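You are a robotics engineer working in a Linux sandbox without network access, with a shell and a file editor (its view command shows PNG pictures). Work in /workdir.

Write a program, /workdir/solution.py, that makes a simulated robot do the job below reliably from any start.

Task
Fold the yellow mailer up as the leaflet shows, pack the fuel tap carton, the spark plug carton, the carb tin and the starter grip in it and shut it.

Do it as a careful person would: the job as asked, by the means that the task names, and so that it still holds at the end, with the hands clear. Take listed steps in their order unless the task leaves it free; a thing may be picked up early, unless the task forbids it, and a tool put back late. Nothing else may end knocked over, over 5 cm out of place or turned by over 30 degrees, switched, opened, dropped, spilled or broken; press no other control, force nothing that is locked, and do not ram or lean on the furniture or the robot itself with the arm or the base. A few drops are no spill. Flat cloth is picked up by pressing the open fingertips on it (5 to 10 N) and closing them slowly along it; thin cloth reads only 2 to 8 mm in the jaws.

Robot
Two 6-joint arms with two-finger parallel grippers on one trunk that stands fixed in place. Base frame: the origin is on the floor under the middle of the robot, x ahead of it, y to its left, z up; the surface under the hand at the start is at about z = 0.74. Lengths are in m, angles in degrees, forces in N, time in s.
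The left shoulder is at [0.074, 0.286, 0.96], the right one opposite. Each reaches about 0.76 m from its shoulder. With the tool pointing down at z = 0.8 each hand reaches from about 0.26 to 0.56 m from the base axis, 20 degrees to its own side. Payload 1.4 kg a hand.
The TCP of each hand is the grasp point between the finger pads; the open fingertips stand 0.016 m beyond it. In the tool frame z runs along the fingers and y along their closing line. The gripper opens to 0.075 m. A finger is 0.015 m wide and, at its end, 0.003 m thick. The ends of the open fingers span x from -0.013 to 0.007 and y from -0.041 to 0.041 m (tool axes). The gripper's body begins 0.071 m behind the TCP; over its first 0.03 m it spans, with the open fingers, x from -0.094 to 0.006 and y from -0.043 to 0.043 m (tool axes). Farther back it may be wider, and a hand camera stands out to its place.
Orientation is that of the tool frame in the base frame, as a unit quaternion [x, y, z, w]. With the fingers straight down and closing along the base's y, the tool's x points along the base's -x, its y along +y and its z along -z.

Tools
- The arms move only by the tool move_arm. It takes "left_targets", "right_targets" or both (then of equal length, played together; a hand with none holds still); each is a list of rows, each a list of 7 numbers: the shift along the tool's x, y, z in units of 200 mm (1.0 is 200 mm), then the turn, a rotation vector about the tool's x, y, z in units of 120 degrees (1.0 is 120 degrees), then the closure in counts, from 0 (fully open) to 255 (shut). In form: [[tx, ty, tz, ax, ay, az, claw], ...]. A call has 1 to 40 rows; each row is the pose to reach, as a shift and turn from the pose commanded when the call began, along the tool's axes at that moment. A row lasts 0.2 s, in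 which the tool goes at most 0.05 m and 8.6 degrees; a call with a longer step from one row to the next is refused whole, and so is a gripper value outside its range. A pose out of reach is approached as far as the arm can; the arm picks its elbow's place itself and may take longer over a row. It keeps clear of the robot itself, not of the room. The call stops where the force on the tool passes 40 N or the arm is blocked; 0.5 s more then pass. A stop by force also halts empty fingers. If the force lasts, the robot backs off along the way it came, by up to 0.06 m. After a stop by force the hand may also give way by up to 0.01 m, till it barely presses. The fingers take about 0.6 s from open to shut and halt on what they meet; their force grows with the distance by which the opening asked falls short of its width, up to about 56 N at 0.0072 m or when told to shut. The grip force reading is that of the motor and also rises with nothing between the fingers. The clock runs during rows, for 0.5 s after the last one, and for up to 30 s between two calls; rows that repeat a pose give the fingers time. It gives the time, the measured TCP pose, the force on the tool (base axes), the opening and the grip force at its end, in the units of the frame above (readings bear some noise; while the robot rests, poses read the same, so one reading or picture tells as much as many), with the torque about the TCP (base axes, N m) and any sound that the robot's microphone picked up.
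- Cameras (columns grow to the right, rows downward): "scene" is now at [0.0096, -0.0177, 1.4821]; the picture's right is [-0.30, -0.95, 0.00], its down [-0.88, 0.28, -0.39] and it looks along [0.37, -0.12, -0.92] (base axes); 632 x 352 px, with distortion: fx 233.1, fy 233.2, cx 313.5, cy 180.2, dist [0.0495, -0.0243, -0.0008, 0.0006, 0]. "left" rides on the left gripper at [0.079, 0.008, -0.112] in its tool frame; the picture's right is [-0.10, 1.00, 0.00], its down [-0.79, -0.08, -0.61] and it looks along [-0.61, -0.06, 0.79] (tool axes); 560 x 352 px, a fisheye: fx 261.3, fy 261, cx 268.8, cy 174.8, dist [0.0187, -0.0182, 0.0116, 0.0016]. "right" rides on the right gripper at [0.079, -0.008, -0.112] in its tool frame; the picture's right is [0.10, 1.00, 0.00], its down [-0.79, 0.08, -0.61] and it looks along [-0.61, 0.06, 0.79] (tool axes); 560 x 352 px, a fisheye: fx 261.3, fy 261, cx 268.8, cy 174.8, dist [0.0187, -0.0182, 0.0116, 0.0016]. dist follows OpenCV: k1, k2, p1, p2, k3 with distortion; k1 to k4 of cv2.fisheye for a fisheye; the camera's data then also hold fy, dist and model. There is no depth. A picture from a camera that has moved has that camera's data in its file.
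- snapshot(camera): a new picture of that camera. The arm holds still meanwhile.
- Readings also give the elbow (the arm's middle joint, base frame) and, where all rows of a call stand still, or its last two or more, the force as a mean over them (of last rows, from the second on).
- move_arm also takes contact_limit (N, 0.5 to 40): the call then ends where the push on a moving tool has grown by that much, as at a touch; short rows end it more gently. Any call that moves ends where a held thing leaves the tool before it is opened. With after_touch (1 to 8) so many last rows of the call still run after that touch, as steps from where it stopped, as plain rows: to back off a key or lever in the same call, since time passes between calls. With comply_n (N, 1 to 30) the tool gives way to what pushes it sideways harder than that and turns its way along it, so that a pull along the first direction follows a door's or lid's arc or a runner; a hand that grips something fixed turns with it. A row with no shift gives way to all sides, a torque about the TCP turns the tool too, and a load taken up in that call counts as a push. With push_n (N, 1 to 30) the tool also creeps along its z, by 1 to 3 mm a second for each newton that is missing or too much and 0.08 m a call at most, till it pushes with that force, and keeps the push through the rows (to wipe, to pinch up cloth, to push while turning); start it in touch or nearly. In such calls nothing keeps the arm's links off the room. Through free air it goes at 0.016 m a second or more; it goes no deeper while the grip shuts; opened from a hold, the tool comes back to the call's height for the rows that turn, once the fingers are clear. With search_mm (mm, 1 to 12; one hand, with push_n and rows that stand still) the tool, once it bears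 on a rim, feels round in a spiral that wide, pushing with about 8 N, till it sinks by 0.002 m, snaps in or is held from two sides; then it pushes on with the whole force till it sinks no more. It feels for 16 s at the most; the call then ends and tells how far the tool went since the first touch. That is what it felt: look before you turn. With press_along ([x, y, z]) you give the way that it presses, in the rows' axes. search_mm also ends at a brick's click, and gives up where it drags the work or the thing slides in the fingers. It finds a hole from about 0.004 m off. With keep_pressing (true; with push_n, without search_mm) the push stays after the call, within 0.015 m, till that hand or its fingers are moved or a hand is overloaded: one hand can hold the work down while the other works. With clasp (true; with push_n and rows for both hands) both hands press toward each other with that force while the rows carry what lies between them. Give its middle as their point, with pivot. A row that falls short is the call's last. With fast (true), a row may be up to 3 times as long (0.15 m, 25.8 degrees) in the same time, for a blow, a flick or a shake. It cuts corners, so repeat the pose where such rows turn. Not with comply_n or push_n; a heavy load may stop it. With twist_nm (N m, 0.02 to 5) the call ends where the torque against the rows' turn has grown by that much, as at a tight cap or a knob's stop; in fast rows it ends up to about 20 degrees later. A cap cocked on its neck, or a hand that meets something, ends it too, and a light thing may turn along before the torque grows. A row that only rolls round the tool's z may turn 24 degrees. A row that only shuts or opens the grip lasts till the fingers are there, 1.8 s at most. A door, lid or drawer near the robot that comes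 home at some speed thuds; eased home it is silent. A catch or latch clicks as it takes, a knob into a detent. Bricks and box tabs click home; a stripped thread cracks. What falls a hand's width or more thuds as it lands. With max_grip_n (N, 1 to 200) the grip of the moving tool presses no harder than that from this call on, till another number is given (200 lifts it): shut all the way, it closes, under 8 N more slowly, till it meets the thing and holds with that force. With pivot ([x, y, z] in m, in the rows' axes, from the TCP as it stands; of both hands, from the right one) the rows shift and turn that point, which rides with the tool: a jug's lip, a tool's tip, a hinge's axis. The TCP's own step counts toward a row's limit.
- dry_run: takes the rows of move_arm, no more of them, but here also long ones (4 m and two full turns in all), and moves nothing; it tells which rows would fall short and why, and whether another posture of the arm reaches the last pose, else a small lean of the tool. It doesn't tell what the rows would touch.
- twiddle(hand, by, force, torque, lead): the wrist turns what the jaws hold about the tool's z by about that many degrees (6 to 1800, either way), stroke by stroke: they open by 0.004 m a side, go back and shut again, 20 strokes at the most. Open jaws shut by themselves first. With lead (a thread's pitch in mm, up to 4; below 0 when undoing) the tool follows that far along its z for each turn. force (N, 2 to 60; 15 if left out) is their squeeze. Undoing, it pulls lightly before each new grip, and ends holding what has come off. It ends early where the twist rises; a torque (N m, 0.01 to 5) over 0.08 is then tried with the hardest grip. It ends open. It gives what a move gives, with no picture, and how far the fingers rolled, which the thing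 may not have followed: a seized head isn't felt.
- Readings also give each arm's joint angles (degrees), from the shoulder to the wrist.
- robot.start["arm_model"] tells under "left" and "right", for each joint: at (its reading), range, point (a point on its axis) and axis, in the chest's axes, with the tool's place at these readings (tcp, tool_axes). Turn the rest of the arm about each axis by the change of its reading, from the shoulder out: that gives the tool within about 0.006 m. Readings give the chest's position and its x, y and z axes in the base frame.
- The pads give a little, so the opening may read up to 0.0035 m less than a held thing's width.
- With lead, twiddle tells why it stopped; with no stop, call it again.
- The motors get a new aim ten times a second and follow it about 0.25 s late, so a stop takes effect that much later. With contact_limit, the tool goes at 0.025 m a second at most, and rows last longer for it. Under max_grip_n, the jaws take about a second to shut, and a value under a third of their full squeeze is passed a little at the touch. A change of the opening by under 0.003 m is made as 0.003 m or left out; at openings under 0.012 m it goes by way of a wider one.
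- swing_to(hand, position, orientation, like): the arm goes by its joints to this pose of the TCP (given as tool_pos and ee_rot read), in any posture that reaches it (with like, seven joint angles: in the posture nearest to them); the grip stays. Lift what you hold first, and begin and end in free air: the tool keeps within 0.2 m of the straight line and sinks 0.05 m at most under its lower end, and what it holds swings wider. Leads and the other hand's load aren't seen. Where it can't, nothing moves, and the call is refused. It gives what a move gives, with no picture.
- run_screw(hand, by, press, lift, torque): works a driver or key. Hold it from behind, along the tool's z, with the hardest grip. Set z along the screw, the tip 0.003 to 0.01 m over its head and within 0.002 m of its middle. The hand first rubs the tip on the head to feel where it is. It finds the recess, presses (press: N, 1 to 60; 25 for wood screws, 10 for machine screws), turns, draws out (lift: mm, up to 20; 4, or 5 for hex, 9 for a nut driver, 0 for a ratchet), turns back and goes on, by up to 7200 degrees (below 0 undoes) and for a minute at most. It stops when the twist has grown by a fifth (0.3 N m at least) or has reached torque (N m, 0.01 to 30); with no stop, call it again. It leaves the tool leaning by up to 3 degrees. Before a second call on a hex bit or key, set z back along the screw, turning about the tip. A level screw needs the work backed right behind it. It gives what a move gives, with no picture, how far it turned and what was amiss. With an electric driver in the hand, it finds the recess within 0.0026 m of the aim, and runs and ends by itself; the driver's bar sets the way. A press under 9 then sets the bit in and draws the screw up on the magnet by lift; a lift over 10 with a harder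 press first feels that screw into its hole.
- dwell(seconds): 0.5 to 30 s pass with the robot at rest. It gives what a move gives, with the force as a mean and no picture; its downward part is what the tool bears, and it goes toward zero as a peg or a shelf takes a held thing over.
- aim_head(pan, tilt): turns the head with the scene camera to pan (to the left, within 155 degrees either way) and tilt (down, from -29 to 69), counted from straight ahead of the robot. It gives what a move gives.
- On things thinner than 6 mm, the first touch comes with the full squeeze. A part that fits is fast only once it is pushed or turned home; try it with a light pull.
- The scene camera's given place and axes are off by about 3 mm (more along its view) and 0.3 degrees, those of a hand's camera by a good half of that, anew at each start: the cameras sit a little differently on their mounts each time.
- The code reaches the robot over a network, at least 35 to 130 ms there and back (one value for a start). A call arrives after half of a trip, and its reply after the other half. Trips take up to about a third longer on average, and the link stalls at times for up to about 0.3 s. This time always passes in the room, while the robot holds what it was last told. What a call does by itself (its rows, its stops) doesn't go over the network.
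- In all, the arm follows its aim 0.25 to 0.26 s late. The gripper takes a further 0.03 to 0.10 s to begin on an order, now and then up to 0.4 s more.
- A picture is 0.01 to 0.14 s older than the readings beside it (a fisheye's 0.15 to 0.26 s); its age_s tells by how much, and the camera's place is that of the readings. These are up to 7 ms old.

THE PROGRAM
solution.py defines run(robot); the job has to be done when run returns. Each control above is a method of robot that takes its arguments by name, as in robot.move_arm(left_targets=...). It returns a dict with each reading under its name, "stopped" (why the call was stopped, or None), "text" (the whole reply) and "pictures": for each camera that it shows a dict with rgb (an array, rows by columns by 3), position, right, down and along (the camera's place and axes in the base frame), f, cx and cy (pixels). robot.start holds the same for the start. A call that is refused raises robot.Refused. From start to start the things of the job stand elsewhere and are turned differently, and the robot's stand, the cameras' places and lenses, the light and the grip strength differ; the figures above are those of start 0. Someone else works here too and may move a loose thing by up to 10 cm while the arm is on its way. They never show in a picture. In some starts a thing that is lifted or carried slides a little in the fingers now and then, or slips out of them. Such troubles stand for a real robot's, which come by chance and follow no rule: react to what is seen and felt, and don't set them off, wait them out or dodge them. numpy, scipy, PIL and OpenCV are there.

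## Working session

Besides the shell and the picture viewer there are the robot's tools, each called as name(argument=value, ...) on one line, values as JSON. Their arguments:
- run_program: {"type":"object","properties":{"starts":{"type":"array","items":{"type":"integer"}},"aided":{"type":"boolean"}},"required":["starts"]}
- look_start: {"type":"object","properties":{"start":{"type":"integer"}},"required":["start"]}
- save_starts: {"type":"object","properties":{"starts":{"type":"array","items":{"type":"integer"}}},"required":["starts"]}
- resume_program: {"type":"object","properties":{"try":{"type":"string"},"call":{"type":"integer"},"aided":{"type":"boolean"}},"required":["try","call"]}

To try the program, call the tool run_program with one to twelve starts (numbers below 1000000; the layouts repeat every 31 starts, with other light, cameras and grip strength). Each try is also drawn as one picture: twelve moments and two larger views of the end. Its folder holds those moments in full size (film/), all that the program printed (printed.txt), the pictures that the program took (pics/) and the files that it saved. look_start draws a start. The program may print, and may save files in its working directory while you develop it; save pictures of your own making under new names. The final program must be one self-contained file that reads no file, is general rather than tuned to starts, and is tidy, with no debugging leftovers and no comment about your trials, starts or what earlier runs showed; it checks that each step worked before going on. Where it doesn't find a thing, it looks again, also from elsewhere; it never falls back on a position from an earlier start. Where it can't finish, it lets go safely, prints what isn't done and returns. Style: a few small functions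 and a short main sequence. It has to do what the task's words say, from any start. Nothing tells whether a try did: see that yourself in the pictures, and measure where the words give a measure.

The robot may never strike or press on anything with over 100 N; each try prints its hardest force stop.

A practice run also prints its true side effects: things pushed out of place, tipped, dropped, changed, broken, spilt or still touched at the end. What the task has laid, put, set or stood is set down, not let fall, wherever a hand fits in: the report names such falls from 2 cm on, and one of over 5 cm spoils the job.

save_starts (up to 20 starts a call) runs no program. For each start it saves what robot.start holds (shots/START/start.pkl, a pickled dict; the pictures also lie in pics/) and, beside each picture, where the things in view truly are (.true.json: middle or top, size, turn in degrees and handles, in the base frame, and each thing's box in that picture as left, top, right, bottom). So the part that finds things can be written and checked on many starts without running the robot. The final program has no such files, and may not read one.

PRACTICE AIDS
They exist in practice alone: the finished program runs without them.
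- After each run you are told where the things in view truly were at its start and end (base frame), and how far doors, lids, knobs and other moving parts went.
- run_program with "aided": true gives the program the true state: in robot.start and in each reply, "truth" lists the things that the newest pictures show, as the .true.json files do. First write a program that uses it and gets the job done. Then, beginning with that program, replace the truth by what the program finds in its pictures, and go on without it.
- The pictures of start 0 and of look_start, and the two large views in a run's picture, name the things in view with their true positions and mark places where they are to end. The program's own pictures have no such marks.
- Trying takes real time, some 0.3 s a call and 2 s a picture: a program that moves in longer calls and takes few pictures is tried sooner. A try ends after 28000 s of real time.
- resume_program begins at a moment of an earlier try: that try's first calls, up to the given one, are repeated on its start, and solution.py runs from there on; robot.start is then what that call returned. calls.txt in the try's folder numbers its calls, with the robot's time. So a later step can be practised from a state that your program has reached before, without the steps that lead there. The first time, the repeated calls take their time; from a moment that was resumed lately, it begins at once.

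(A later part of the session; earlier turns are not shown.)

```bash
cd /workdir; cat s/a_geom.py s/b_arm.py s/c_box.py
```

```text
"""Folds the yellow mailer, packs the four items in it and shuts it.

The arms are soft and read some degrees off, so they are first calibrated against pictures of the flat blank. Creased
card springs back, so each panel is bent well past its place. STEPS, at the end, lists the work with a check for each step.
"""
import itertools
import re
from collections import namedtuple
from contextlib import suppress
from functools import partial

import cv2
import numpy as np
from scipy import ndimage
from scipy.linalg import block_diag
from scipy.spatial.transform import Rotation

# Lengths are in mm and angles in degrees; a pose is a 4x4 matrix.
EX, EY, EZ = np.eye(3)
SIDE = {'left': 1, 'right': -1}
BOTH = LEFT, RIGHT = 1, -1


class Trouble(Exception):
    """A step did not work."""


# ---- Geometry ----

def unit(v):
    v = np.asarray(v, float)
    return v / (np.linalg.norm(v, axis=-1, keepdims=True) + 1e-12)


def frame(rot=np.eye(3), at=(0, 0, 0)):
    pose = np.eye(4)
    pose[:3, :3], pose[:3, 3] = rot, at
    return pose


def shift(x=0, y=0, z=0):
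    return frame(at=(x, y, z))


def turn(axis, angle, about=(0, 0, 0)):
    rot = cv2.Rodrigues(np.asarray(axis, float) * np.radians(angle))[0]
    return frame(rot, about - rot @ np.asarray(about, float))


def inv(pose):
    return frame(pose[:3, :3].T, -pose[:3, :3].T @ pose[:3, 3])


def apply(pose, points):
    return np.asarray(points, float) @ pose[:3, :3].T + pose[:3, 3]


def rotvec(rot):
    return Rotation.from_matrix(rot).as_rotvec(degrees=True)


def gap(a, b):
    """Shift and turn (a rotation vector) that take pose a to pose b."""
    return np.r_[b[:3, 3] - a[:3, 3], rotvec(b[:3, :3] @ a[:3, :3].T)]


def nudge(pose, step):
    """A pose moved by such a shift and turn."""
    return frame(turn(step[3:], 1)[:3, :3] @ pose[:3, :3], pose[:3, 3] + step[:3])


def twist(axis, about, at):
    """What one degree about an axis does to a pose at a point."""
    return np.r_[np.radians(np.cross(axis, at - about)), axis]


def on_table(x, y, yaw=0):
    return shift(x, y, 740) @ turn(EZ, yaw)


def place_of(pose):
    """The x, y and yaw of something that lies on the table."""
    return np.r_[pose[:2, 3], np.degrees(np.arctan2(pose[1, 0], pose[0, 0]))]


TABLE = on_table(0, 0)


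# ---- The arms ----

class Arm:
    """One arm's kinematics, and a model of how its true pose differs from its readings."""
    JOINTS = [0, 1, 3, 4, 5, 6]
    STIFFNESS = np.array([80, 80, 80, 10, 10, 10])
    MIDDLE = np.array([30, 40, 90, 40, 90, 0])
    # Expected size of: joint offsets, joint gains, sag per N m, base tilt, base shift, camera shift, camera turn.
    SPREAD = np.r_[0.7, 1.5, 1.5, 4, 1.5, 1.5, [0.5] * 6, 0.1, 0.15, 0.6, 0.6, 0.5, 1, 12, 4, 4, [1.5] * 3, [0.25] * 3]

    def __init__(self, start, name):
        model, chest = start['arm_model'][name], np.array(start['chest position'])
        self.name, self.side = name, SIDE[name]
        self.at, self.range, self.axes = (np.array(model[k])[self.JOINTS] for k in ('at', 'range', 'axis'))
        self.axes = unit(self.axes)
        self.points = 1000 * (np.array(model['point'])[self.JOINTS] + chest)
        self.home = frame(Rotation.from_matrix(np.transpose(model['tool_axes'])).as_matrix(), 1000 * (model['tcp'] + chest))
        self.error = np.zeros(len(self.SPREAD))
        self.read(start)
        self.set_aim((self.q, np.zeros(3), self.width))
        self.mount = inv(self.reading) @ camera_pose(start['pictures'][name])

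    def read(self, reply):
        name = self.name
        self.reading = frame(Rotation.from_quat(reply[name + '_ee_rot']).as_matrix(), 1000 * np.array(reply[name + '_tool_pos']))
        self.angles, self.width = list(reply[name + '_joint angles']), 1000 * reply[name + '_grip_width']
        self.q = self.solve(self.reading, np.array(self.angles)[self.JOINTS], self.nominal)[0]

    def nominal(self, q):
        """The tool's pose at these joint angles, with each joint's place and axis."""
        pose, points, axes = np.eye(4), [], []
        for point, axis, angle in zip(self.points, self.axes, q - self.at):
            points.append(apply(pose, point))
            axes.append(pose[:3, :3] @ axis)
            pose = pose @ turn(axis, angle, point)
        return pose @ self.home, np.array(points), np.array(axes)

    def joint_terms(self, q):
        """How each offset, gain and sag coefficient enters the joint angles."""
        tool, points, axes = self.nominal(q)
        masses = np.array([1.4, 1.0, 0.8, 0.7])
        centres = np.array([points[1:3].mean(0), points[2:4].mean(0), points[3::2].mean(0), apply(tool, [0, 0, -110])])
        torque = [np.cross(masses[i:] @ (centres[i:] - points[i + 1]), -0.0098 * EZ) @ axes[i + 1] for i in range(4)]
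        return np.c_[np.eye(6), np.diag((q - self.MIDDLE) / 57), np.eye(6)[:, 1:5] * torque]

    def actual(self, q):
        """Like nominal, for where the arm truly is at these readings."""
        error = self.error
        tool, points, axes = self.nominal(q + self.joint_terms(q) @ error[:16])
        base = shift(*error[18:21]) @ turn([*error[16:18], 0], 1, self.points[0])
        return base @ tool, apply(base, points), axes @ base[:3, :3].T

    def camera(self, q):
        """The hand camera's true pose, and its change with each term of the error."""
        tool, points, axes = self.actual(q)
        pose = tool @ self.mount @ nudge(np.eye(4), self.error[21:])
        at, rot = pose[:3, 3], pose[:3, :3]
        joints = np.array([twist(a, p, at) for a, p in zip(axes, points)]).T
        return pose, np.c_[joints @ self.joint_terms(q), twist(EX, points[0], at), twist(EY, points[0], at),
                           np.eye(6)[:, :3], np.kron(np.eye(2), rot)]

    def solve(self, pose, q, forward):
        """Joint angles near q that give this pose, and by how much they miss it."""
        weight = np.array([1, 1, 1, 3, 3, 3])
        for _ in range(40):
            tool, points, axes = forward(q)
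            miss = gap(tool, pose) * weight
            if np.linalg.norm(miss) < 0.03:
                break
            jac = np.c_[np.radians(np.cross(axes, tool[:3, 3] - points)), axes].T * weight[:, None]
            step = jac.T @ np.linalg.solve(jac @ jac.T + 0.01 * np.eye(6), miss)
            q = np.clip(q + step * min(1, 25 / np.abs(step).max()), *self.range.T)
        return q, np.linalg.norm(miss)

    def tips(self, q):
        return self.actual(q)[0] @ shift(z=16)

    def reach(self, tips, q, slack=15):
        """Joint angles near q that truly bring the fingertips to this pose; to get far, the hand may lean by slack."""
        axis = unit(np.cross(tips[:3, 2], tips[:3, 3] - self.points[1]))
        for lean in np.arange(0, slack + 1, 1.5):
            found, miss = self.solve(turn(axis, lean, tips[:3, 3]) @ tips @ shift(z=-16), q, self.actual)
            if miss < 1 and found[2] > 18:
                return found
        raise Trouble(f'the {self.name} hand cannot reach {tips[:3, 3].round()}')

    def pressing(self, q, force):
        """The pose to command so that the soft joints push with this force at q, as far as they can without a stop."""
        tool, points, axes = self.actual(q)
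        torque = np.cross(axes, apply(tool, [0, 0, 16]) - points) @ force / 1000
        bend = np.degrees(torque / self.STIFFNESS)
        trail = np.linalg.norm(np.radians(bend) @ np.cross(axes, tool[:3, 3] - points))
        return self.nominal(q + bend * 108 / max(trail, 108))[0]

    def set_aim(self, aim):
        self.aim, self.command = aim, self.pressing(*aim[:2])

    def targets(self, aims):
        """The rows of move_arm for these aims."""
        steps = [(inv(self.command) @ self.pressing(q, force), opening) for q, force, opening in aims]
        return [np.r_[step[:3, 3] / 200, rotvec(step[:3, :3]) / 120, np.clip(255 - 3.4 * opening, 0, 255)].tolist()
                for step, opening in steps]

    # Balls (x, y, z, radius) that outline a finger, half of the hand, the wrist and the forearm.
    BALLS = [np.array(b, float) for b in (
        [(8, 5, 14, 4), (4, 14, -5, 5), (8, 17, -36, 9), (-27, 13, -23, 6), (-62, 26, -53, 8), (4, 22, -64, 11), (-93, 19, -72, 9)],
        [(-88, 29, -97, 9), (-6, 44, -91, 8), (-50, 36, -110, 12), (-43, 0, -140, 28), (-44, 0, -175, 33),
         (104, 6, -120, 9), (90, 6, -136, 11), (80, 8, -112, 10), (48, 0, -108, 11)],
        [(73, -12, -3, 24), (68, -12, 32, 23), (2, 16, 56, 34), (9, -17, 54, 36), (-64, 6, -5, 26)],
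        [(-20, 0, 13, 44), (18, 0, 50, 35), (12, 0, 100, 37), (20, 0, 150, 35), (20, 0, 200, 35)])]

    def outline(self, joints, opening):
        """Balls that outline the hand, wrist and forearm, from the result of nominal or actual."""
        tool, points, axes = joints
        wrist, mirror = apply(tool, [-44, 0, -166]), np.diag([1, -1, 1, 1])
        back, fore = unit(points[3] - wrist), unit(points[2] - points[3])
        finger = shift(0, opening / 2)
        frames = [(tool @ finger, 0), (tool @ mirror @ finger, 0), (tool, 1), (tool @ mirror, 1),
                  (frame(np.c_[axes[4], axes[3], back], wrist), 2), (frame(np.c_[np.cross(axes[3], fore), axes[3], fore], points[3]), 3)]
        return np.vstack([np.c_[apply(f, self.BALLS[i][:, :3]), self.BALLS[i][:, 3]] for f, i in frames])


def off_stand(balls):
    """The clearance between balls and the beam that the arms stand on."""
    return (np.hypot(np.maximum(balls[:, 0] - 152, 0), balls[:, 2] - np.clip(balls[:, 2], 797, 863)) - balls[:, 3]).min()


def camera_pose(picture):
    axes = np.transpose([picture[k] for k in ('right', 'down', 'along')])
    return frame(Rotation.from_matrix(axes).as_matrix(), 1000 * np.asarray(picture['position']))


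# ---- The mailer's shape ----

def mirrored(points):
    return [(x, -y) for x, y in points[::-1]]


def blank_panels():
    """Each panel's parent, a point on its crease, the way it extends from there, and its outline, in the flat blank.

    The blank's x runs from the front wall to the lid and its y to the left; side is 1 (left) or -1 (right).
    """
    def whole(half):
        return half + mirrored(half)

    panels = {'base': (None, None, None, whole([(66.5, 108.2), (-66.5, 108.2)])),
              'front': ('base', (-66.5, 0), -EX, whole([(-66.5, 104.9), (-129.5, 104.9), (-129.5, 12), (-121, 8.5), (-117.5, 0.1)])),
              'back': ('base', (66.5, 0), EX, whole([(129.5, 104.9), (66.5, 104.9)])),
              'lid': ('back', (129.5, 0), EX, whole([(259.5, 97.4), (129.5, 97.4)])),
              'tuck': ('lid', (259.5, 0), EX, whole([(316.5, 74.5), (311.2, 87.2), (298.5, 92.5), (259.5, 92.5)]))}
    ear = [(126, 104.9), (126, 143), (110, 167.2), (74, 167.2), (70, 163), (70, 104.9)]
    inner = [(63.5, 178.1), (60.5, 238.3), (47, 238.3), (46, 241), (24.5, 241), (23.5, 238.3)]
    inner += [(-x, y) for x, y in inner[::-1]]
    wing = [(255, 97.4), (235, 151.5), (183, 151.5), (150, 128), (135, 110), (131, 97.4)]
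    for side in (1, -1):
        for name, parent, crease, outline in (
                ('front ear', 'front', 104.9, [(-x, y) for x, y in ear[::-1]]), ('back ear', 'back', 104.9, ear),
                ('outer', 'base', 108.2, [(67, 108.2), (67, 171.2), (-67, 171.2), (-67, 108.2)]),
                ('top', ('outer', side), 171.2, [(65, 171.2), (65, 178.1), (-65, 178.1), (-65, 171.2)]),
                ('inner', ('top', side), 178.1, inner), ('wing', 'lid', 97.4, wing)):
            panels[name, side] = (parent, (0, side * crease), side * EY, outline if side > 0 else mirrored(outline))
    return panels


PANELS = blank_panels()


def panel_poses(angles):
    """Where each panel of the flat blank goes when the creases stand at these angles."""
    poses = {'base': np.eye(4)}
    for name, (parent, crease, way, _) in list(PANELS.items())[1:]:
        poses[name] = poses[parent] @ turn(np.cross(way, EZ), angles.get(name, 0), (*crease, 1.5))
    return poses
```

```bash
cd /workdir; cat s/d_eye.py s/e_rig.py
```

```text
# ---- Seeing the mailer ----

class View:
    """A picture, sorted into yellow card, wood and the rest."""

    def __init__(self, picture):
        self.picture, self.pose = picture, camera_pose(picture)
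        self.red, self.green, self.blue = np.log(cv2.GaussianBlur(picture['rgb'].astype(np.float32), (0, 0), 0.7) + 4).transpose(2, 0, 1)
        warmth = self.red - self.blue
        self.black = (self.red < 4.5) & (warmth < 2.65 - self.red / 2) & (warmth > -0.25) & (abs(self.red - self.green - 0.15) < 0.35)
        self.warm = (warmth > 0.45) & (self.red - self.green > -0.1) & (self.red > 3.1)
        self.yellow = 2.3 * self.green - 1.3 * self.red - self.blue - 0.44
        self.vote = (np.clip(5 * self.yellow, -1, 1) * (self.warm & ~self.black & (self.red - self.green < 0.8)))[::2, ::2]
        self.hidden = np.zeros_like(self.warm)

    def hide(self, balls):
        """Marks the part of the picture that these balls span."""
        ends = balls[:, None, :3] + 1.5 * balls[:, None, 3:] * np.r_[np.eye(3), -np.eye(3)]
        hull = cv2.convexHull(self.project(ends.reshape(-1, 3)).astype(np.int32))
        self.hidden = cv2.fillConvexPoly(np.uint8(self.hidden), hull, 1) > 0

    def project(self, points):
        x, y, z = np.moveaxis(apply(inv(self.pose), points), -1, 0)
        lens = self.picture
        if lens['model'] == 'fisheye':
            radius = np.hypot(x, y) + 1e-9
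            angle = np.arctan2(radius, z)
            scale = angle * np.polyval([*lens['dist'][::-1], 1], np.minimum(angle, 1.3) ** 2) / radius
            u, v = x * scale, y * scale
        else:
            k1, k2, p1, p2, k3 = lens['dist']
            x, y = x / np.maximum(z, 1), y / np.maximum(z, 1)
            square = np.minimum(x * x + y * y, 3)
            scale = np.polyval([k3, k2, k1, 1], square)
            u, v = x * scale + 2 * p1 * x * y + p2 * (square + 2 * x * x), y * scale + p1 * (square + 2 * y * y) + 2 * p2 * x * y
        return np.stack([lens['f'] * u + lens['cx'], lens['fy'] * v + lens['cy']], -1)

    def silhouette(self, rims):
        """The mailer's panels drawn at half the picture's size."""
        mask = np.zeros(self.vote.shape, np.uint8)
        for pixels in np.split(self.project(rims), RIM_ENDS):
            cv2.fillPoly(mask, [np.round(8 * pixels).astype(np.int32)], 1, shift=4)
        return mask

    def edges(self, rims, axes, reach):
        """Where the mailer's outline meets the wood: which rim points, their miss in pixels, and its change with their place."""
        middle = (rims + rims[RIM_NEXT]) / 2
        along = unit(rims[RIM_NEXT] - rims)
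        pixels = self.project(middle)
        slopes = self.project(middle[:, None] + np.eye(3)) - pixels[:, None]
        normal = unit(np.einsum('ni,nij->nj', along, slopes)) @ [[0, 1], [-1, 0]]
        slope = np.einsum('nij,nj->ni', slopes, normal)
        outward = np.sign((np.cross(along, axes) * slope).sum(1))[:, None]
        normal, slope = normal * outward, slope * outward
        pixels = pixels + normal * 1.5 * np.abs((axes * slope).sum(1))[:, None]
        free = np.flatnonzero(sample(self.silhouette(rims), (pixels + 4 * normal) / 2, 0, 1) == 0)
        steps = np.arange(-reach - 3, reach + 4)
        line = pixels[free, None] + steps[:, None] * normal[free, None]
        yellow, warm = sample(self.yellow, line), sample(self.warm, line, 0)
        inside, before, after, outside = yellow[:, 1:-6], yellow[:, 3:-4], yellow[:, 4:-3], yellow[:, 6:-1]
        found = (before > 0) & (after <= 0) & (inside > 0.05) & (outside < -0.05) & (inside - outside > 0.3)
        found &= warm[:, :-7] & warm[:, 4:-3] & warm[:, 7:]
        miss = np.where(found, steps[3:-4] + before / np.maximum(before - after, 1e-6), np.inf)
        miss = np.take_along_axis(miss, np.abs(miss).argmin(1)[:, None], 1)[:, 0]
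        seen = np.isfinite(miss)
        return free[seen], miss[seen], slope[free[seen]]


def sample(image, pixels, order=1, beyond=0):
    return ndimage.map_coordinates(image, [pixels[..., 1], pixels[..., 0]], order=order, cval=beyond)


def rim(outline):
    """Closely spaced points round an outline."""
    corners = np.array(outline, float)
    return np.vstack([np.linspace(a, b, int(np.linalg.norm(b - a) / 7) + 1, endpoint=False)
                      for a, b in zip(corners, np.roll(corners, -1, 0))])


def lineage(name):
    """The creases between a panel and the base."""
    return [] if name == 'base' else [name] + lineage(PANELS[name][0])


CREASES = list(PANELS)[1:]
RIMS = [np.pad(rim(panel[3]), ((0, 0), (0, 1)), constant_values=1.5) for panel in PANELS.values()]
RIM_PANEL = np.repeat(np.arange(len(RIMS)), [len(points) for points in RIMS])
RIM_ENDS = np.flatnonzero(np.diff(RIM_PANEL)) + 1
RIM_NEXT = np.concatenate([np.roll(part, -1) for part in np.split(np.arange(len(RIM_PANEL)), RIM_ENDS)])
MOVED_BY = np.array([[crease in lineage(name) for crease in CREASES] for name in PANELS])[RIM_PANEL]


class Tracker:
    """A Kalman filter for the errors of both arms and of the scene camera, the mailer's place and its creases' angles.

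    It fits the outline of the mailer's panels to that of the yellow card in the pictures.
    """
    ERRORS = {'left': slice(0, 27), 'right': slice(27, 54), 'scene': slice(54, 60)}
    PLACE, ANGLES = slice(60, 63), slice(63, 79)

    def __init__(self, arms):
        self.arms = {arm.name: arm for arm in arms}
        self.state = np.zeros(79)
        self.cov = np.diag(np.r_[Arm.SPREAD, Arm.SPREAD, 3, 3, 4, [0.3] * 3, np.zeros(19)] ** 2)
        for arm in arms:
            arm.error = self.state[self.ERRORS[arm.name]]

    @property
    def box(self):
        return on_table(*self.state[self.PLACE])

    @property
    def angles(self):
        return dict(zip(CREASES, self.state[self.ANGLES]))

    def expect(self, index, value, spread):
        """Forgets what was known of a part of the state."""
        self.state[index] = value
        self.cov[index], self.cov[:, index] = 0, 0
        self.cov[index, index] = np.diag(np.square(spread))

    def mailer(self):
        """The panels' rim points with their normals, and a point on each crease with its axis."""
        poses = [self.box @ pose for pose in panel_poses(self.angles).values()]
        creases = [(apply(pose, (*at, 1.5)), pose[:3, :3] @ np.cross(way, EZ))
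                   for pose, (_, at, way, _) in zip(poses[1:], list(PANELS.values())[1:])]
        return np.vstack(list(map(apply, poses, RIMS))), np.array(poses)[RIM_PANEL, :3, 2], np.array(creases)

    def camera(self, name, view):
        """The camera's true pose, and its change with each term of its error."""
        if name in self.arms:
            return self.arms[name].camera(self.arms[name].q)
        given = camera_pose(view.picture)
        return given @ nudge(np.eye(4), self.state[self.ERRORS[name]]), np.kron(np.eye(2), given[:3, :3])

    def score(self, views):
        rims = self.mailer()[0]
        return sum((view.silhouette(rims) * view.vote).sum() for view in views.values())

    def fit(self, views, reaches=(30, 24, 18, 12, 8, 6, 4, 3, 3)):
        """Brings the state into line with the pictures; gives its new covariance and the number of edge points that fit."""
        prior = np.r_[self.state, np.zeros(6 * len(views))]
        state, wobble = prior.copy(), np.tile([0.8] * 3 + [0.2] * 3, len(views))
        certainty = np.linalg.inv(block_diag(self.cov + 1e-6 * np.eye(79), np.diag(wobble ** 2)))
        for reach in reaches:
            rims, normals, creases = self.mailer()
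            matrix, vector, count = certainty.copy(), certainty @ (prior - state), 0
            for number, (name, view) in enumerate(views.items()):
                own = slice(79 + 6 * number, 85 + 6 * number)
                pose, change = self.camera(name, view)
                view.pose = nudge(pose, state[own])
                which, miss, slope = view.edges(rims, normals, reach if name in self.arms else max(3, reach // 2))
                points = (rims + rims[RIM_NEXT])[which] / 2
                jac = np.zeros((len(which), len(state)))
                jac[:, own] = -np.c_[slope, np.radians(np.cross(points - pose[:3, 3], slope))]
                jac[:, self.ERRORS[name]] = jac[:, own] @ change
                jac[:, self.PLACE] = np.c_[slope[:, :2], np.radians(np.cross(points - self.box[:3, 3], slope)[:, 2])]
                lever = np.cross(creases[:, 1], points[:, None] - creases[:, 0])
                jac[:, self.ANGLES] = np.radians(np.einsum('nci,ni->nc', lever, slope)) * MOVED_BY[which]
                noise = 0.5 + (slope ** 2).sum(1) + (reach / 6) ** 2
                weight = 1 / (noise + miss ** 2)
                matrix += jac.T * weight @ jac
                vector += jac.T @ (weight * miss)
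                count += (miss ** 2 < noise).sum()
            state += np.linalg.solve(matrix, vector)
            self.state[:] = state[:79]
        return np.linalg.inv(matrix)[:79, :79], count

    def scan(self, views, index, values, cost):
        """Sets terms of the state to those of the values that explain the pictures best."""
        scores = []
        for value in values:
            self.state[index] = value
            scores.append(self.score(views))
        self.state[index] = values[np.argmax(scores - cost)]

    def find(self, view):
        """Looks for the mailer all over the table in the scene picture."""
        card = ndimage.binary_opening(top_view(view, [view.yellow * view.warm], GRID)[0] > 0, iterations=2)
        blobs, count = ndimage.label(card)
        if not count:
            raise Trouble('the mailer is not in sight')
        spot = GRID[blobs == np.bincount(blobs[card]).argmax()].mean(0)[:2]
        self.scan({'scene': view}, self.PLACE, [(*spot - turn(EZ, yaw)[:2, 0] * ahead, yaw)
                                                for yaw in range(-180, 180, 10) for ahead in (0, 30, 60, 90)], np.zeros(1))
        self.expect(self.PLACE, self.state[self.PLACE], (30, 30, 10))

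    def misfit(self, views):
        """The share of the mailer's silhouette in which the pictures show bare wood."""
        rims = self.mailer()[0]
        votes = np.concatenate([view.vote[view.silhouette(rims) > 0] for view in views.values()])
        return (votes < -0.5).sum() / max(1, (votes != 0).sum())

    def calibrate(self, views):
        """Learns the errors of arms and cameras from pictures of the flat blank."""
        self.cov[self.PLACE, self.PLACE] += np.diag([0.01, 0.01, 0.001])
        self.cov, _ = self.fit(views)

    def track(self, views, box, expected, known):
        """Finds the mailer near this place, with creases near their expected angles, at their known ones, or as they were."""
        self.cov = np.zeros_like(self.cov)
        angles = list({**self.angles, **known, **expected}.values())
        self.expect(self.ANGLES, angles, [20 if name in expected else 0.1 if name in known else 2 for name in CREASES])
        self.expect(self.PLACE, place_of(box), (10, 10, 5))
        self.settle(views, expected)
        if self.misfit(views) > 0.05 or np.abs(self.state[self.PLACE] - place_of(box)).max() > 15:
            near, score = self.state.copy(), self.score(views)
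            self.state[self.ANGLES], self.state[self.PLACE] = angles, place_of(box)
            for step, count in ((36, 4), (12, 2), (4, 2)):
                moves = np.array(list(itertools.product(range(-count, count + 1), range(-count, count + 1), range(-2, 3))))
                self.scan(views, self.PLACE, self.state[self.PLACE] + moves * (step, step, step / 3), np.zeros(1))
            self.settle(views, expected)
            if self.score(views) < 1.01 * score:
                self.state[:] = near

    def settle(self, views, expected):
        """Fits roughly, tries all angles for the expected creases, then fits finely."""
        self.fit(views, (24, 16, 10))
        for index, name in enumerate(CREASES, self.ANGLES.start):
            if name in expected:
                values = np.arange(-10, 150, 5)
                self.scan(views, index, values, np.abs(values - expected[name]) / 2)
        self.fit(views, (12, 8, 6, 4, 3, 3))


def grid(x, y, length, width, step):
    """Points on the table round (x, y)."""
    rows, columns = np.mgrid[-length / 2:length / 2:step, -width / 2:width / 2:step]
    return np.stack([x + rows, y + columns, 0 * rows + TABLE[2, 3]], -1)


def top_view(view, images, points):
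    """What these images of a view show at these points."""
    pixels = view.project(points)
    return np.array([sample(np.float32(image), pixels) for image in images])


GRID = grid(460, 0, 620, 1160, 3)


# ---- Moving and looking ----

MIRROR = np.diag([1., -1, 1, 1])
Tip = namedtuple('Tip', 'pose opening force')


def tip(x, y, z, yaw=0, pitch=0, lean=0, opening=0, finger=0, force=(0, 0, 0)):
    """A way point of the right hand's fingertips; the left hand takes its mirror image.

    Pitch points the fingers away from the camera's side, lean towards +y. With finger (-1 or 1) the place is that of
    one open finger. Force (N) is what the tips are to push with.
    """
    pose = shift(x, y, z) @ turn(EZ, yaw) @ turn(EX, lean) @ turn(EY, 180 - pitch) @ shift(0, -finger * opening / 2)
    return Tip(pose, opening, np.array(force, float))


def moved(point, x=0, y=0, z=0, opening=None):
    """A way point shifted, and without its push."""
    return Tip(shift(x, y, z) @ point.pose, point.opening if opening is None else opening, np.zeros(3))


class Rig:
    """Moves the two arms through way points, and keeps what is known of the table."""

    def __init__(self, robot):
        self.robot = robot
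        self.arms = {side: Arm(robot.start, name) for name, side in SIDE.items()}
        self.eye = Tracker(self.arms.values())
        self.box, self.angles = TABLE, self.eye.angles
        self.places, self.room, self.edge, self.adrift = {}, None, None, set()
        self.holder, self.load, self.clicks = None, None, 0
        self.known, self.worked = {}, set()

    def call(self, control, **arguments):
        """Works a control of the robot and takes in its readings."""
        try:
            reply = getattr(self.robot, control)(**arguments)
        except self.robot.Refused as refusal:
            raise Trouble(f'{control} was refused: {refusal}') from refusal
        self.clicks += reply['text'].count('click')
        for arm in self.arms.values():
            arm.read(reply)
        return reply

    def place(self, side, point, base=None):
        """A way point, given in the mailer's frame or another, in the robot's frame."""
        base = self.box if base is None else base
        if side == LEFT:
            point = Tip(MIRROR @ point.pose @ MIRROR, point.opening, point.force * [1, -1, 1])
        return Tip(base @ point.pose, point.opening, base[:3, :3] @ point.force)

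    def aim(self, side):
        """The way point that this hand was last sent to."""
        arm = self.arms[side]
        q, force, opening = arm.aim
        return self.place(side, Tip(inv(self.box) @ arm.tips(q), opening, force @ self.box[:3, :3]), np.eye(4))

    def where(self, side):
        """The fingertips' place in the mailer's frame, mirrored for the left hand."""
        arm = self.arms[side]
        return (inv(self.box) @ arm.tips(arm.q))[:3, 3] * [1, -side, 1]

    def plan(self, ways, pace, straight):
        """For each row, each arm's joint angles, force and opening."""
        last = {side: self.arms[side].aim for side in ways}
        rows = []
        for points in zip(*ways.values()):
            goals = dict(zip(ways, points))
            ends = {side: self.arms[side].reach(goals[side].pose, last[side][0]) for side in ways}
            starts = {side: self.arms[side].tips(last[side][0]) for side in ways}
            count = 1
            for side, goal in goals.items():
                step = gap(starts[side], goal.pose)
                count = max(count, np.linalg.norm(step[:3]) / pace, np.linalg.norm(step[3:]) / min(6, pace),
                            np.abs(ends[side] - last[side][0]).max() / 6, np.linalg.norm(goal.force - last[side][1]) * 4 / pace)
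            for share in np.linspace(0, 1, int(np.ceil(count)) + 1)[1:]:
                row = {}
                for side, goal in goals.items():
                    q, force, opening = (a + (b - a) * share for a, b in zip(last[side], (ends[side], goal.force, goal.opening)))
                    if straight:
                        q = self.arms[side].reach(nudge(starts[side], gap(starts[side], goal.pose) * share), q)
                    row[side] = q, force, opening
                rows.append(row)
            last = rows[-1]
        return rows

    def play(self, rows, **options):
        """Sends the rows. A stop takes the push off both hands; where only something slid out of the jaws, they go on."""
        while rows:
            part = rows[:40]
            targets = {self.arms[side].name + '_targets': self.arms[side].targets([row[side] for row in part]) for side in part[0]}
            reply = self.call('move_arm', **targets, **options)
            stop = reply['stopped'] or ('out of reach' if 'as far as the arm can' in reply['text'] else '')
            at = re.search(r'row (\d+)', stop)
            done = min(int(at[1]), len(part)) if at else len(part)
            aims = {side: part[done - 1].get(side, arm.aim) for side, arm in self.arms.items()}
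            for side, arm in self.arms.items():
                arm.set_aim((arm.q, np.zeros(3), aims[side][2]) if stop else aims[side])
            for side in BOTH if stop else ():
                self.anchor(side)
            if stop and 'left the tool' not in stop:
                raise Trouble(f'the arm stopped: {stop}')
            if stop:
                self.play([{side: [a + (b - a) * share for a, b in zip(arm.aim, aims[side])] for side, arm in self.arms.items()}
                           for share in (0.25, 0.5, 0.75, 1)])
            rows = rows[done:]

    def move(self, ways, pace=8, base=None, straight=True, **options):
        """Takes the hands (a dict by side) through their way points, at pace mm a row."""
        ways = {side: [self.place(side, point, base) for point in way] for side, way in ways.items()}
        self.play(self.plan(ways, pace, straight), **options)

    def go(self, sides, *way, **options):
        """Takes one hand, or both as mirror images, along straight lines."""
        self.move({int(side): way for side in np.ravel(sides)}, **options)

    def travel(self, sides, *way, **options):
        self.go(sides, *way, pace=30, straight=False, **options)

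    def lift(self, side, height=80):
        self.go(side, moved(self.aim(side)), moved(self.aim(side), z=height), pace=15)

    def park(self, sides=BOTH):
        """Takes hands to where their cameras overlook the mailer."""
        self.travel(sides, tip(0, -275, 150, yaw=45, pitch=25, lean=10), base=on_table(350, self.box[1, 3]))
        for side in self.adrift.intersection(np.ravel(sides)):
            self.anchor(side)

    def anchor(self, side):
        """Sends a hand to its way point outright. Rows are relative, so a stop or a row that fell short leaves it off."""
        arm = self.arms[side]
        self.adrift.add(side)
        with suppress(Trouble):
            self.call('swing_to', hand=arm.name, position=(arm.command[:3, 3] / 1000).tolist(), like=arm.angles,
                      orientation=Rotation.from_matrix(arm.command[:3, :3]).as_quat().tolist())
            self.adrift.discard(side)

    def follow(self, side, *way, gain=1, lead=(0, 0, 0)):
        """Takes a hand through way points, sending it on each time by as much as it has trailed them; gives that lead."""
        for point in way:
            self.go(side, point._replace(pose=shift(*lead) @ point.pose), pace=5)
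            lead = np.clip(lead + gain * (point.pose[:3, 3] - self.where(side)), -25, 25)
        return lead

    def can_go(self, side, *way, base):
        """Whether the robot itself finds these way points within reach."""
        arm = self.arms[side]
        aims = [row[side] for row in self.plan({side: [self.place(side, point, base) for point in way]}, 20, False)]
        return 'fall short' not in self.robot.dry_run(**{arm.name + '_targets': arm.targets(aims[::-1][::len(aims) // 40 + 1][::-1])})['text']

    def wait(self, seconds=0.5):
        self.call('dwell', seconds=seconds)

    def pictures(self, *cameras):
        self.wait()
        views = {name: View(self.robot.snapshot(camera=name)['pictures'][name]) for name in cameras}
        for name, view in views.items():
            view.pose = self.eye.camera(name, view)[0]
            if name in SIDE:
                arm = self.arms[SIDE[name]]
                for finger in np.split(arm.outline(arm.actual(arm.q), arm.aim[2])[:14], 2):
                    view.hide(finger)
        return views

    def look(self, expected=(), hidden=()):
        """Measures the mailer's place and angles, given those expected of worked creases and assumed of hidden ones."""
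        unloaded = [arm.name for arm in self.arms.values() if np.linalg.norm(arm.aim[1]) < 4]
        views = self.pictures('scene', *unloaded)
        self.worked.update(expected)
        held = {'front': 91} if self.holder else {}
        self.eye.track(views, self.box, dict(expected), {**self.known, **held, **dict(hidden)})
        self.box, self.angles = self.eye.box, self.eye.angles
        self.confirm(views)

    def confirm(self, views):
        if self.eye.misfit(views) > 0.17:
            raise Trouble('the mailer does not look as it should')

    def look_afresh(self):
        """Measures all creases that have been worked and are still free."""
        self.look({name: self.angles[name] for name in self.worked if name not in self.known})

    def clearance(self, points):
        """How far these points lie from the leaflet and whatever else leans back at the far side of the table."""
        feet = points[:, :2] - np.outer(points[:, 2] - TABLE[2, 3], (0.3, 0))
        return ndimage.map_coordinates(self.room, (feet - GRID[0, 0, :2]).T / 3, order=1, mode='nearest')
```

```bash
cd /workdir; cat s/f_items.py s/i_shut.py s/j_main.py
```

```text
# ---- Finding and moving the items ----

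def blue(view):
    return view.red - view.blue < -0.1


def red(view):
    """Red paint, also where glare turns it pink."""
    redness = view.red - view.green
    return (redness > 0.8) | (view.red > 4.6) & (redness > 0.15) & (redness - view.green + view.blue > 0.14)


def black(view):
    return view.black & ~ndimage.binary_dilation(ndimage.binary_opening(blue(view)), iterations=7)


# Each item's colour in a picture, how much of it has that colour, the points (x, y) that it covers, its size along y
# and z, and its place in the mailer (x, y, its tilt towards the lid and the hand's yaw).
Item = namedtuple('Item', 'name colour share covers width height slot')
ITEMS = [Item('fuel tap carton', lambda view: view.red - view.green < -0.2, 0.35,
              lambda x, y: (abs(x) < 33) & (abs(y) < 21), 42, 22, (21, -39, -5, 90)),
         Item('carb tin', red, 0.7,
              lambda x, y: np.hypot(x, y) < 24.5, 49, 19, (-26, -49, 0, 0)),
         Item('starter grip', black, 0.8,
              lambda x, y: (abs(x) < np.where(y < 0, 38, 10)) & (abs(y) < 20), 40, 19, (22, 39, -6, 90)),
         Item('spark plug carton', blue, 0.35,
              lambda x, y: (abs(x) < 44) & (abs(y) < 12), 24, 22, (-25, 26, 3, 90))]
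TIN = ITEMS[1]


def spot(item, views, points):
    """How well the item fits the pictures on this patch of table (1 at best), and where."""
    step = points[1, 0, 0] - points[0, 0, 0]
    points = points + EZ * item.height / 2
    disc = cv2.getStructuringElement(cv2.MORPH_ELLIPSE, (int(9 / step) * 2 + 1,) * 2)
    shown, bare, seen = 0, 0, 0
    for view in views:
        colour, warm, visible = top_view(view, np.array([item.colour(view), view.warm, ~view.hidden]) & ~view.hidden, points) > 0.5
        colour = cv2.morphologyEx(np.uint8(colour), cv2.MORPH_CLOSE, disc)
        shown, bare, seen = shown + colour, bare + warm * (1 - colour), seen + (visible | colour)
    solid = cv2.GaussianBlur(np.float32((seen - bare) / (seen + bare + 1e-6)), (0, 0), 2 / step)
    coloured = np.float32(shown / (seen + 1e-6) / item.share)
    span = np.arange(-(63 // step), 63 // step + 1) * step
    best = 0, None
    for yaw in np.arange(0, 360, 2 * step):
        inside = np.uint8(item.covers(*np.moveaxis(np.dstack(np.meshgrid(span, span, indexing='ij')) @ turn(EZ, yaw)[:2, :2], -1, 0)))
        around = cv2.dilate(inside, disc, iterations=2) - inside
        fit = cv2.filter2D(solid, -1, inside / inside.sum() - around / around.sum())
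        fit *= np.minimum(cv2.filter2D(coloured, -1, inside / inside.sum()), 1) ** 2
        if fit.max() > best[0]:
            best = fit.max(), on_table(*points[fit > 0.995 * fit.max()].mean(0)[:2], yaw)
    return best


ASIDE = tip(280, -420, 210)
OUTLOOKS = [ASIDE, tip(300, -340, 170, yaw=-35), tip(310, -260, 170, yaw=10, pitch=5), tip(300, -330, 150, yaw=75, pitch=5)]


def sight(rig, side, item, near):
    """Where the hand's camera shows an item, near this place; None if it is not there."""
    x, y, _ = place_of(near)
    views = rig.pictures(rig.arms[side].name).values()
    for size in (180, 330):
        fit, place = spot(item, views, grid(max(x, rig.edge + size / 2 - 50), y, size, size, 1.5))
        if fit > 0.35:
            return place


def search(rig, item):
    """Looks for an item in the mailer, once that is made up, and then all over the table from several places."""
    for side in BOTH if rig.known else ():
        rig.travel(BOTH, tip(-25, -125, 125, yaw=80, opening=75))
        place = sight(rig, side, item, rig.box)
        if place is not None:
            rig.places[item] = place
            return
    views = []
    for outlook in OUTLOOKS:
        rig.travel(BOTH, outlook, base=TABLE)
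        views += rig.pictures('scene', 'left', 'right').values()
    fit, place = spot(item, views, GRID)
    if fit < 0.08:
        raise Trouble(f'the {item.name} is not in sight')
    rig.places[item] = place


def jaws(item, yaw, pitch, lean=0):
    """The hand round an item, in the item's frame."""
    opening = min(item.width + 32, 75)
    point = tip(0, 0, 13 + opening / 2 * abs(np.sin(np.radians(lean))), yaw, pitch, lean, opening)
    return point._replace(pose=point.pose @ shift(z=8))


def fits(rig, side, point, base):
    """Whether the hand can come down to this way point, clear of the stand and of the things at the back."""
    arm = rig.arms[side]
    q, room = arm.MIDDLE * [0, 1, 1, 1, 1, 0], np.inf
    for height in (0, HOVER / 2, HOVER):
        try:
            q = arm.reach(rig.place(side, moved(point, z=height), base).pose, q, slack=0)
        except Trouble:
            return False
        balls = arm.outline(arm.actual(q), point.opening)
        room = min(room, off_stand(balls))
        if min(room, (rig.clearance(balls) - balls[:, 3]).min()) < 8 or np.abs(q[:, None] - arm.range).min() < 5:
            return False
    return room > 30 or rig.can_go(side, moved(point, z=HOVER), point, base=base)


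HOVER = 95
# The hand's pitch, lean and skew on an item, the plainest first.
GRASPS = sorted(itertools.product((15, 0, 30, -15, 42, -30), (0, 8, -8, 15, -15), (0, 12, -12, 25, -25)),
                key=lambda grasp: abs(grasp[0] - 15) / 15 + abs(grasp[1]) / 4 + abs(grasp[2]) / 8)


def choose_grasp(rig, item):
    """A hand for an item, and its yaw, pitch and lean on it."""
    x, y, yaw = place_of(rig.places[item])
    side = LEFT if y > 0 else RIGHT
    headings = [0, 180] if item is not TIN else range(0, 360, 20)
    headings = sorted(headings, key=lambda heading: -np.cos(np.radians(heading - side * yaw)))
    for (pitch, lean, skew), heading in itertools.product(GRASPS, headings):
        if fits(rig, side, jaws(item, heading + skew, pitch, lean), rig.places[item]):
            return side, (heading + skew, pitch, lean)
    raise Trouble(f'the {item.name} is out of reach')


def find_again(rig, side, item):
    """Measures an item's place anew; tells whether it lay under the hand, as expected."""
    before = rig.places[item]
    place = sight(rig, side, item, before)
    if place is None:
        search(rig, item)
        return False
    rig.places[item] = place
    return np.linalg.norm(place[:2, 3] - before[:2, 3]) < 20


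def holds(rig, side, item):
    return abs(rig.arms[side].width - item.width) < 9


def pick(rig, item):
    """Takes an item from the table; gives the hand and its way point in the item's frame."""
    for _ in range(4):
        side, grasp = choose_grasp(rig, item)
        rig.travel(side, moved(jaws(item, *grasp), z=HOVER), base=rig.places[item])
        if not find_again(rig, side, item):
            continue
        place, (side, grasp) = rig.places[item], choose_grasp(rig, item)
        point = jaws(item, *grasp)
        rig.travel(side, moved(point, z=45), base=place)
        rig.go(side, point, base=place)
        rig.wait()
        if rig.where(side)[2] < point.pose[2, 3] + 7:
            point = moved(point, opening=0)
            rig.go(side, point, base=place, max_grip_n=25)
            rig.go(side, moved(point, z=35), base=place)
            if holds(rig, side, item):
                rig.load = side, item, point
                return side, point
            rig.go(side, moved(point, z=2), moved(jaws(item, *grasp), z=2), base=place)
        rig.lift(side, 60)
    raise Trouble(f'the {item.name} could not be picked up')


def set_down(rig, side, item, point, base):
    """Lowers the held item to this place and lets go of it there."""
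    rig.go(side, moved(point, z=14), base=base, pace=12)
    arm = rig.arms[side]
    trail = arm.tips(arm.aim[0])[:3, 3] - arm.tips(arm.q)[:3, 3]
    rig.places[item], base = base, shift(*np.clip(trail[:2], -6, 6), -2) @ base
    rig.go(side, point, base=base, pace=4)
    held, loose = holds(rig, side, item), moved(point, opening=min(arm.width + 12, 75))
    rig.load = None
    rig.go(side, loose, base=base)
    rig.go(side, moved(loose, z=HOVER), base=base, pace=12)
    if not held:
        lost(rig, item)


def lost(rig, item):
    rig.load = None
    search(rig, item)
    raise Trouble(f'the {item.name} slipped out of the fingers')


def in_the_way(rig, item):
    return abs(rig.places[item][1, 3]) < 405


def put_aside(rig, item):
    """Moves an item out of the space that the folding needs."""
    def room(at):
        return min(np.linalg.norm(gap(at, place)[:2]) for other, place in rig.places.items() if other is not item)

    side, point = pick(rig, item)
    heading = -side * np.degrees(np.arctan2(-point.pose[1, 0], -point.pose[0, 0]))
    spots = [on_table(x, side * y, side * slant - heading) for y in (455, 425) for slant in (0, 25, -25, 50, -50)
             for x in (335, 450, 390, 425, 360, 300, 480, 270, 240) if x > rig.edge + 55]
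    for at in sorted(spots, key=lambda at: -min(110, room(at)) - abs(at[1, 3])):
        if room(at) > 85 and fits(rig, side, point, at):
            rig.travel(side, moved(point, z=40), base=at)
            set_down(rig, side, item, point, at)
            return find_again(rig, side, item)
    raise Trouble(f'there is no room for the {item.name}')


# ---- Packing and shutting ----

def packed(rig, item):
    return (np.abs(place_of(inv(rig.box) @ rig.places[item])[:2]) < (60, 90)).all()


def lay_out(rig, item):
    """Makes sure that an item can be taken with an upright hand, and that the mailer stands ready for it."""
    x, y, _ = place_of(inv(rig.box) @ rig.places[item])
    crowded = abs(x) < 125 and abs(y) < 175
    if crowded:
        carry(rig, rig.box @ shift(y=-np.sign(y) * 75))
    _, (_, pitch, lean) = choose_grasp(rig, item)
    if crowded or lean or pitch not in (0, 15):
        put_aside(rig, item)
    carry_to_work_place(rig)


def pack(rig, item):
    """Sets an item down in its place in the mailer; if it should be in there already, makes sure of that."""
    if packed(rig, item):
        search(rig, item)
    if packed(rig, item):
        return
    lay_out(rig, item)
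    side, point = pick(rig, item)
    x, y, tilt, yaw = item.slot
    heading = -side * np.degrees(np.arctan2(-point.pose[1, 0], -point.pose[0, 0]))
    slot = rig.box @ shift(x, y, 3) @ turn(EY, tilt) @ turn(EZ, -side * yaw - heading)
    beside = rig.box @ shift(-30 - x, side * 200 - y) @ inv(rig.box) @ slot
    rig.travel(side, moved(point, z=42), base=beside)
    if not holds(rig, side, item):
        lost(rig, item)
    rig.go(side, moved(point, z=HOVER), base=beside, pace=15)
    rig.go(side, moved(point, z=HOVER), base=slot, pace=15)
    set_down(rig, side, item, point, slot)
    find_again(rig, side, item)
    finish(rig, {})


def panel(name, angles):
    """The pose of a panel of the lid, once the walls stand."""
    return panel_poses({'back': 88, **angles})[name]


def pinch(name, angles, point, slant, opening=0, back=0, force=(0, 0, 0)):
    """The jaws round a panel of the lid, coming from its side at this slant."""
    ahead = np.array([-np.cos(np.radians(slant)), np.sin(np.radians(slant)), 0])
    pose = panel(name, angles) @ frame(np.c_[np.cross(EZ, ahead), EZ, ahead], (*point, 1.5)) @ shift(z=-back)
    return Tip(pose, opening, np.array(force, float))


def crease_tuck(rig):
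    """Pinches the tuck flap from both sides and bends it forward."""
    def hold(angle, lid, opening=0, back=0, press=0):
        return pinch('tuck', {'lid': lid, 'tuck': angle}, (290, -66), 77, opening, back, -press * EZ)

    lid, tuck = rig.angles['lid'], rig.angles['tuck']
    rig.travel(BOTH, hold(tuck, lid, 50, 50))
    rig.go(BOTH, hold(tuck, lid, 50), hold(tuck, lid), hold(tuck, lid), max_grip_n=20)
    rig.go(BOTH, *[hold(angle, -14, press=min(5, angle / 8)) for angle in (20, 40, 60, 80, 96) if angle > tuck], pace=5)
    rig.wait(10)
    rig.go(BOTH, hold(80, -12, press=3), hold(58, -10), hold(58, -10, 40), hold(58, -10, 40, 50))
    finish(rig, {'tuck': 54, 'lid': lid})


def crease_wings(rig):
    """Pinches a wing with each hand and bends both forward."""
    def hold(angle, opening=0, back=0):
        return pinch(('wing', RIGHT), {'lid': rig.angles['lid'], ('wing', RIGHT): angle}, (205, -124), 75, opening, back)

    rig.travel(BOTH, hold(20, 64, 65))
    rig.go(BOTH, hold(20, 64), hold(20), hold(20), max_grip_n=20)
    rig.go(BOTH, *map(hold, (40, 60, 80, 94)))
    rig.wait(5)
    rig.go(BOTH, hold(75), hold(52), hold(52, 30), hold(52, 30, 60))
    finish(rig, {('wing', side): 53 for side in BOTH})


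def flatten_wing(rig, side):
    """Squeezes a wing flat against the lid, so that it springs back to square."""
    def hold(opening, press=0):
        return tip(-25, -105, 36, pitch=35, opening=opening, force=-press * EZ)

    def straddle(y, front, opening, push=0):
        pose = pinch('lid', {'lid': rig.angles['lid']}, (203, y), 80).pose @ shift(0, front)
        return Tip(turn(EZ, -18, pose[:3, 3]) @ pose @ shift(0, -opening / 2), opening, push * EY)

    rig.travel(-side, moved(hold(30), -40, 0, 70))
    rig.go(-side, hold(30), hold(0), hold(0, 10), max_grip_n=20)
    rig.look()
    rig.travel(side, straddle(-165, 32, 50))
    rig.go(side, straddle(-125, 32, 50), straddle(-110, 32, 50, 0.5), straddle(-97, 32, 50, 2.5), straddle(-66, 32, 45, 2.5),
           straddle(-64, 7, 18), pace=5)
    rig.wait(4)
    rig.go(side, straddle(-66, 28, 45), straddle(-140, 28, 50), pace=5)
    rig.go(-side, hold(0), hold(30), moved(hold(30), -40, 0, 70))
    finish(rig, {('wing', side): 97, 'lid': rig.angles['lid']})


def on_lid(lid, tuck, lean=None, force=(0, 0, 0), radius=38, above=0, behind=0):
    """The front finger on the tuck flap. With no lean given, the other finger is on the lid, or so far behind it."""
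    angles = {'lid': lid, 'tuck': tuck}
    front = apply(panel('tuck', angles), (259.5 + radius, 38, 0))
    span = apply(panel('lid', angles), (221.5, 38, -behind)) - front
    opening = 68
    if lean is None:
        lean, opening = -np.degrees(np.arctan2(span[2], span[0])), min(74, np.linalg.norm(span))
    return tip(*front + above * EZ, 90, 28, lean, opening, 1, force)


def on_top(lid, lean=-6, opening=70, press=0, above=0):
    """The rear finger on the lid."""
    return tip(*apply(panel('lid', {'lid': lid}), (221.5, 38, 0)) + above * EZ, 90, 28, lean, opening, -1, -press * EZ)


def steer_tuck(rig):
    """Lowers the lid by its tuck flap and, with the other hand behind the mailer, steers the flap behind the front wall."""
    def backstop(x, y, z, press=0):
        return tip(x, y, z, yaw=6, lean=55, force=-press * EZ)

    lid, tuck = rig.angles['lid'], rig.angles['tuck']
    rig.travel(RIGHT, moved(on_lid(lid, tuck, -28, radius=30), -30, -60, 50), on_lid(lid, tuck, -28, radius=30, above=22))
    rig.go(RIGHT, on_lid(lid, tuck, -28, radius=30, above=4))
    for angle, bend, lean, radius in ((10, 58, -22, 30), (25, 62, -12, 33), (32, 63, -7, 35), (39, 64, -2, 36), (46, 64, None, 38)):
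        if angle > min(lid, 45):
            rig.go(RIGHT, on_lid(angle, bend, lean, -1.8 * EZ, radius, 1), pace=5)
            if rig.where(RIGHT)[2] > rig.aim(RIGHT).pose[2, 3] + 16:
                raise Trouble('the lid does not come down')
    rig.travel(LEFT, backstop(80, -150, 70))
    rig.go(LEFT, backstop(84, -100, 15), backstop(78, -40, 10), backstop(74, -40, 1), backstop(74, -40, 1, 10), pace=6)
    rig.go(RIGHT, *[on_lid(lid, tuck, force=(push, 0, -press), behind=behind) for lid, tuck, push, press, behind in (
        (48, 80, 1.5, 1, 12), (50, 95, 3, 1, 14), (52, 110, 3.5, 1, 8), (52, 120, 2.5, 1, 0), (54, 126, 1, 2, 0),
        (63, 124, 0.3, 2.5, 0), (70, 122, 0.3, 2.5, 0))], pace=4)
    rig.go(RIGHT, on_top(74, -22, 50, 4), on_top(78, -12, 66, 5), on_top(84, press=6), pace=4)
    rig.go(LEFT, backstop(74, -40, 1), backstop(84, -60, 12), backstop(84, -170, 70))


def shut(rig):
    """Gets the tuck flap in, presses the lid home and looks at the mailer from its sides."""
    lid = rig.angles['lid']
    if lid < 62:
        steer_tuck(rig)
    else:
        rig.travel(RIGHT, on_top(lid, above=60))
        rig.go(RIGHT, on_top(lid), pace=5)
    rig.go(RIGHT, on_top(90, press=8), on_top(91, press=14), pace=4)
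    rig.wait(30)
    rig.go(RIGHT, on_top(90), on_top(90, above=70))
    rig.park()
    rig.travel(BOTH, tip(15, -155, 185, yaw=88, pitch=40))
    rig.look({'lid': 85}, hidden={'tuck': 94, ('wing', LEFT): 92, ('wing', RIGHT): 92})
    if rig.angles['lid'] < 62:
        finish(rig, {'lid': rig.angles['lid'], 'tuck': 65})


# ---- The job ----

def withdraw(rig):
    """Puts back what a hand carries, opens jaws that grip something, and backs both hands away."""
    rig.holder = None
    if rig.load:
        side, item, point = rig.load
        with suppress(Trouble):
            rig.lift(side, 40)
            rig.travel(side, moved(point, z=HOVER), base=rig.places[item])
            set_down(rig, side, item, point, rig.places[item])
        rig.load = None
    for side, arm in rig.arms.items():
        point = moved(rig.aim(side))
        if arm.width > point.opening + 1.5:
            point = moved(point, opening=min(arm.width + 24, 75))
        out = point._replace(pose=point.pose @ shift(z=-55))
        with suppress(Trouble):
            rig.go(side, point, point, out, moved(out, z=30))
    with suppress(Trouble):
        rig.park()


def past(crease, angle):
    return lambda rig: rig.angles[crease] > angle


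def step(goal, check, *actions):
    """An action is a function of the rig, or such a function with its further arguments."""
    return goal, check, [action if isinstance(action, tuple) else (action,) for action in actions]


NAME = {LEFT: 'left', RIGHT: 'right'}
STEPS = [step('find the mailer and the items', lambda rig: len(rig.places) == len(ITEMS), survey),
         step('make room', lambda rig: not any(in_the_way(rig, item) for item in ITEMS), clear_table),
         step('crease the front wall', past('front', 18), square_up, curl_ear, start_front),
         step('crease the back wall', past('back', 15), start_back),
         step('raise the back wall', past('back', 45), draw_near, raise_back),
         step('stand the back wall upright', past('back', 80), draw_near, overbend_back),
         *[step(f'fold in the {NAME[side]} {ear}', past((ear, side), 70), slide_to_work_place, (fold, side))
           for side in BOTH for ear, fold in (('back ear', fold_back_ear), ('front ear', fold_front_ear))],
         step('raise the right wall', past(('outer', RIGHT), 30), raise_right_wall),
         step('roll the right wall in', past(('outer', RIGHT), 80), roll_right_wall),
         step('raise the left wall', past(('outer', LEFT), 30), lean_lid_back, raise_left_wall),
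         step('roll the left wall in', past(('outer', LEFT), 80), roll_left_wall),
         *[step(f'pack the {item.name}', partial(packed, item=item), (pack, item)) for item in ITEMS],
         step('fold the tuck flap', past('tuck', 28), carry_to_work_place, crease_tuck),
         step('crease the wings', lambda rig: all(rig.angles['wing', side] > 22 for side in BOTH), crease_wings),
         *[step(f'fold in the {NAME[side]} wing', past(('wing', side), 75), (flatten_wing, side)) for side in BOTH],
         step('shut the lid', past('lid', 85), shut)]


def carry_out(rig, check, actions):
    """Does a step until its check passes, four times at most."""
    for _ in range(4):
        try:
            for action, *arguments in actions:
                action(rig, *arguments)
            if check(rig):
                return True
        except Trouble as trouble:
            print(trouble)
            withdraw(rig)
            with suppress(Trouble):
                rig.look_afresh()
    return False


def run(robot):
    rig = Rig(robot)
    for number, (_, check, actions) in enumerate(STEPS):
        if not carry_out(rig, check, actions):
            withdraw(rig)
            print('Not done:', ', '.join(goal for goal, _, _ in STEPS[number:]))
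            return
    print('The mailer is folded, packed and shut.')
```

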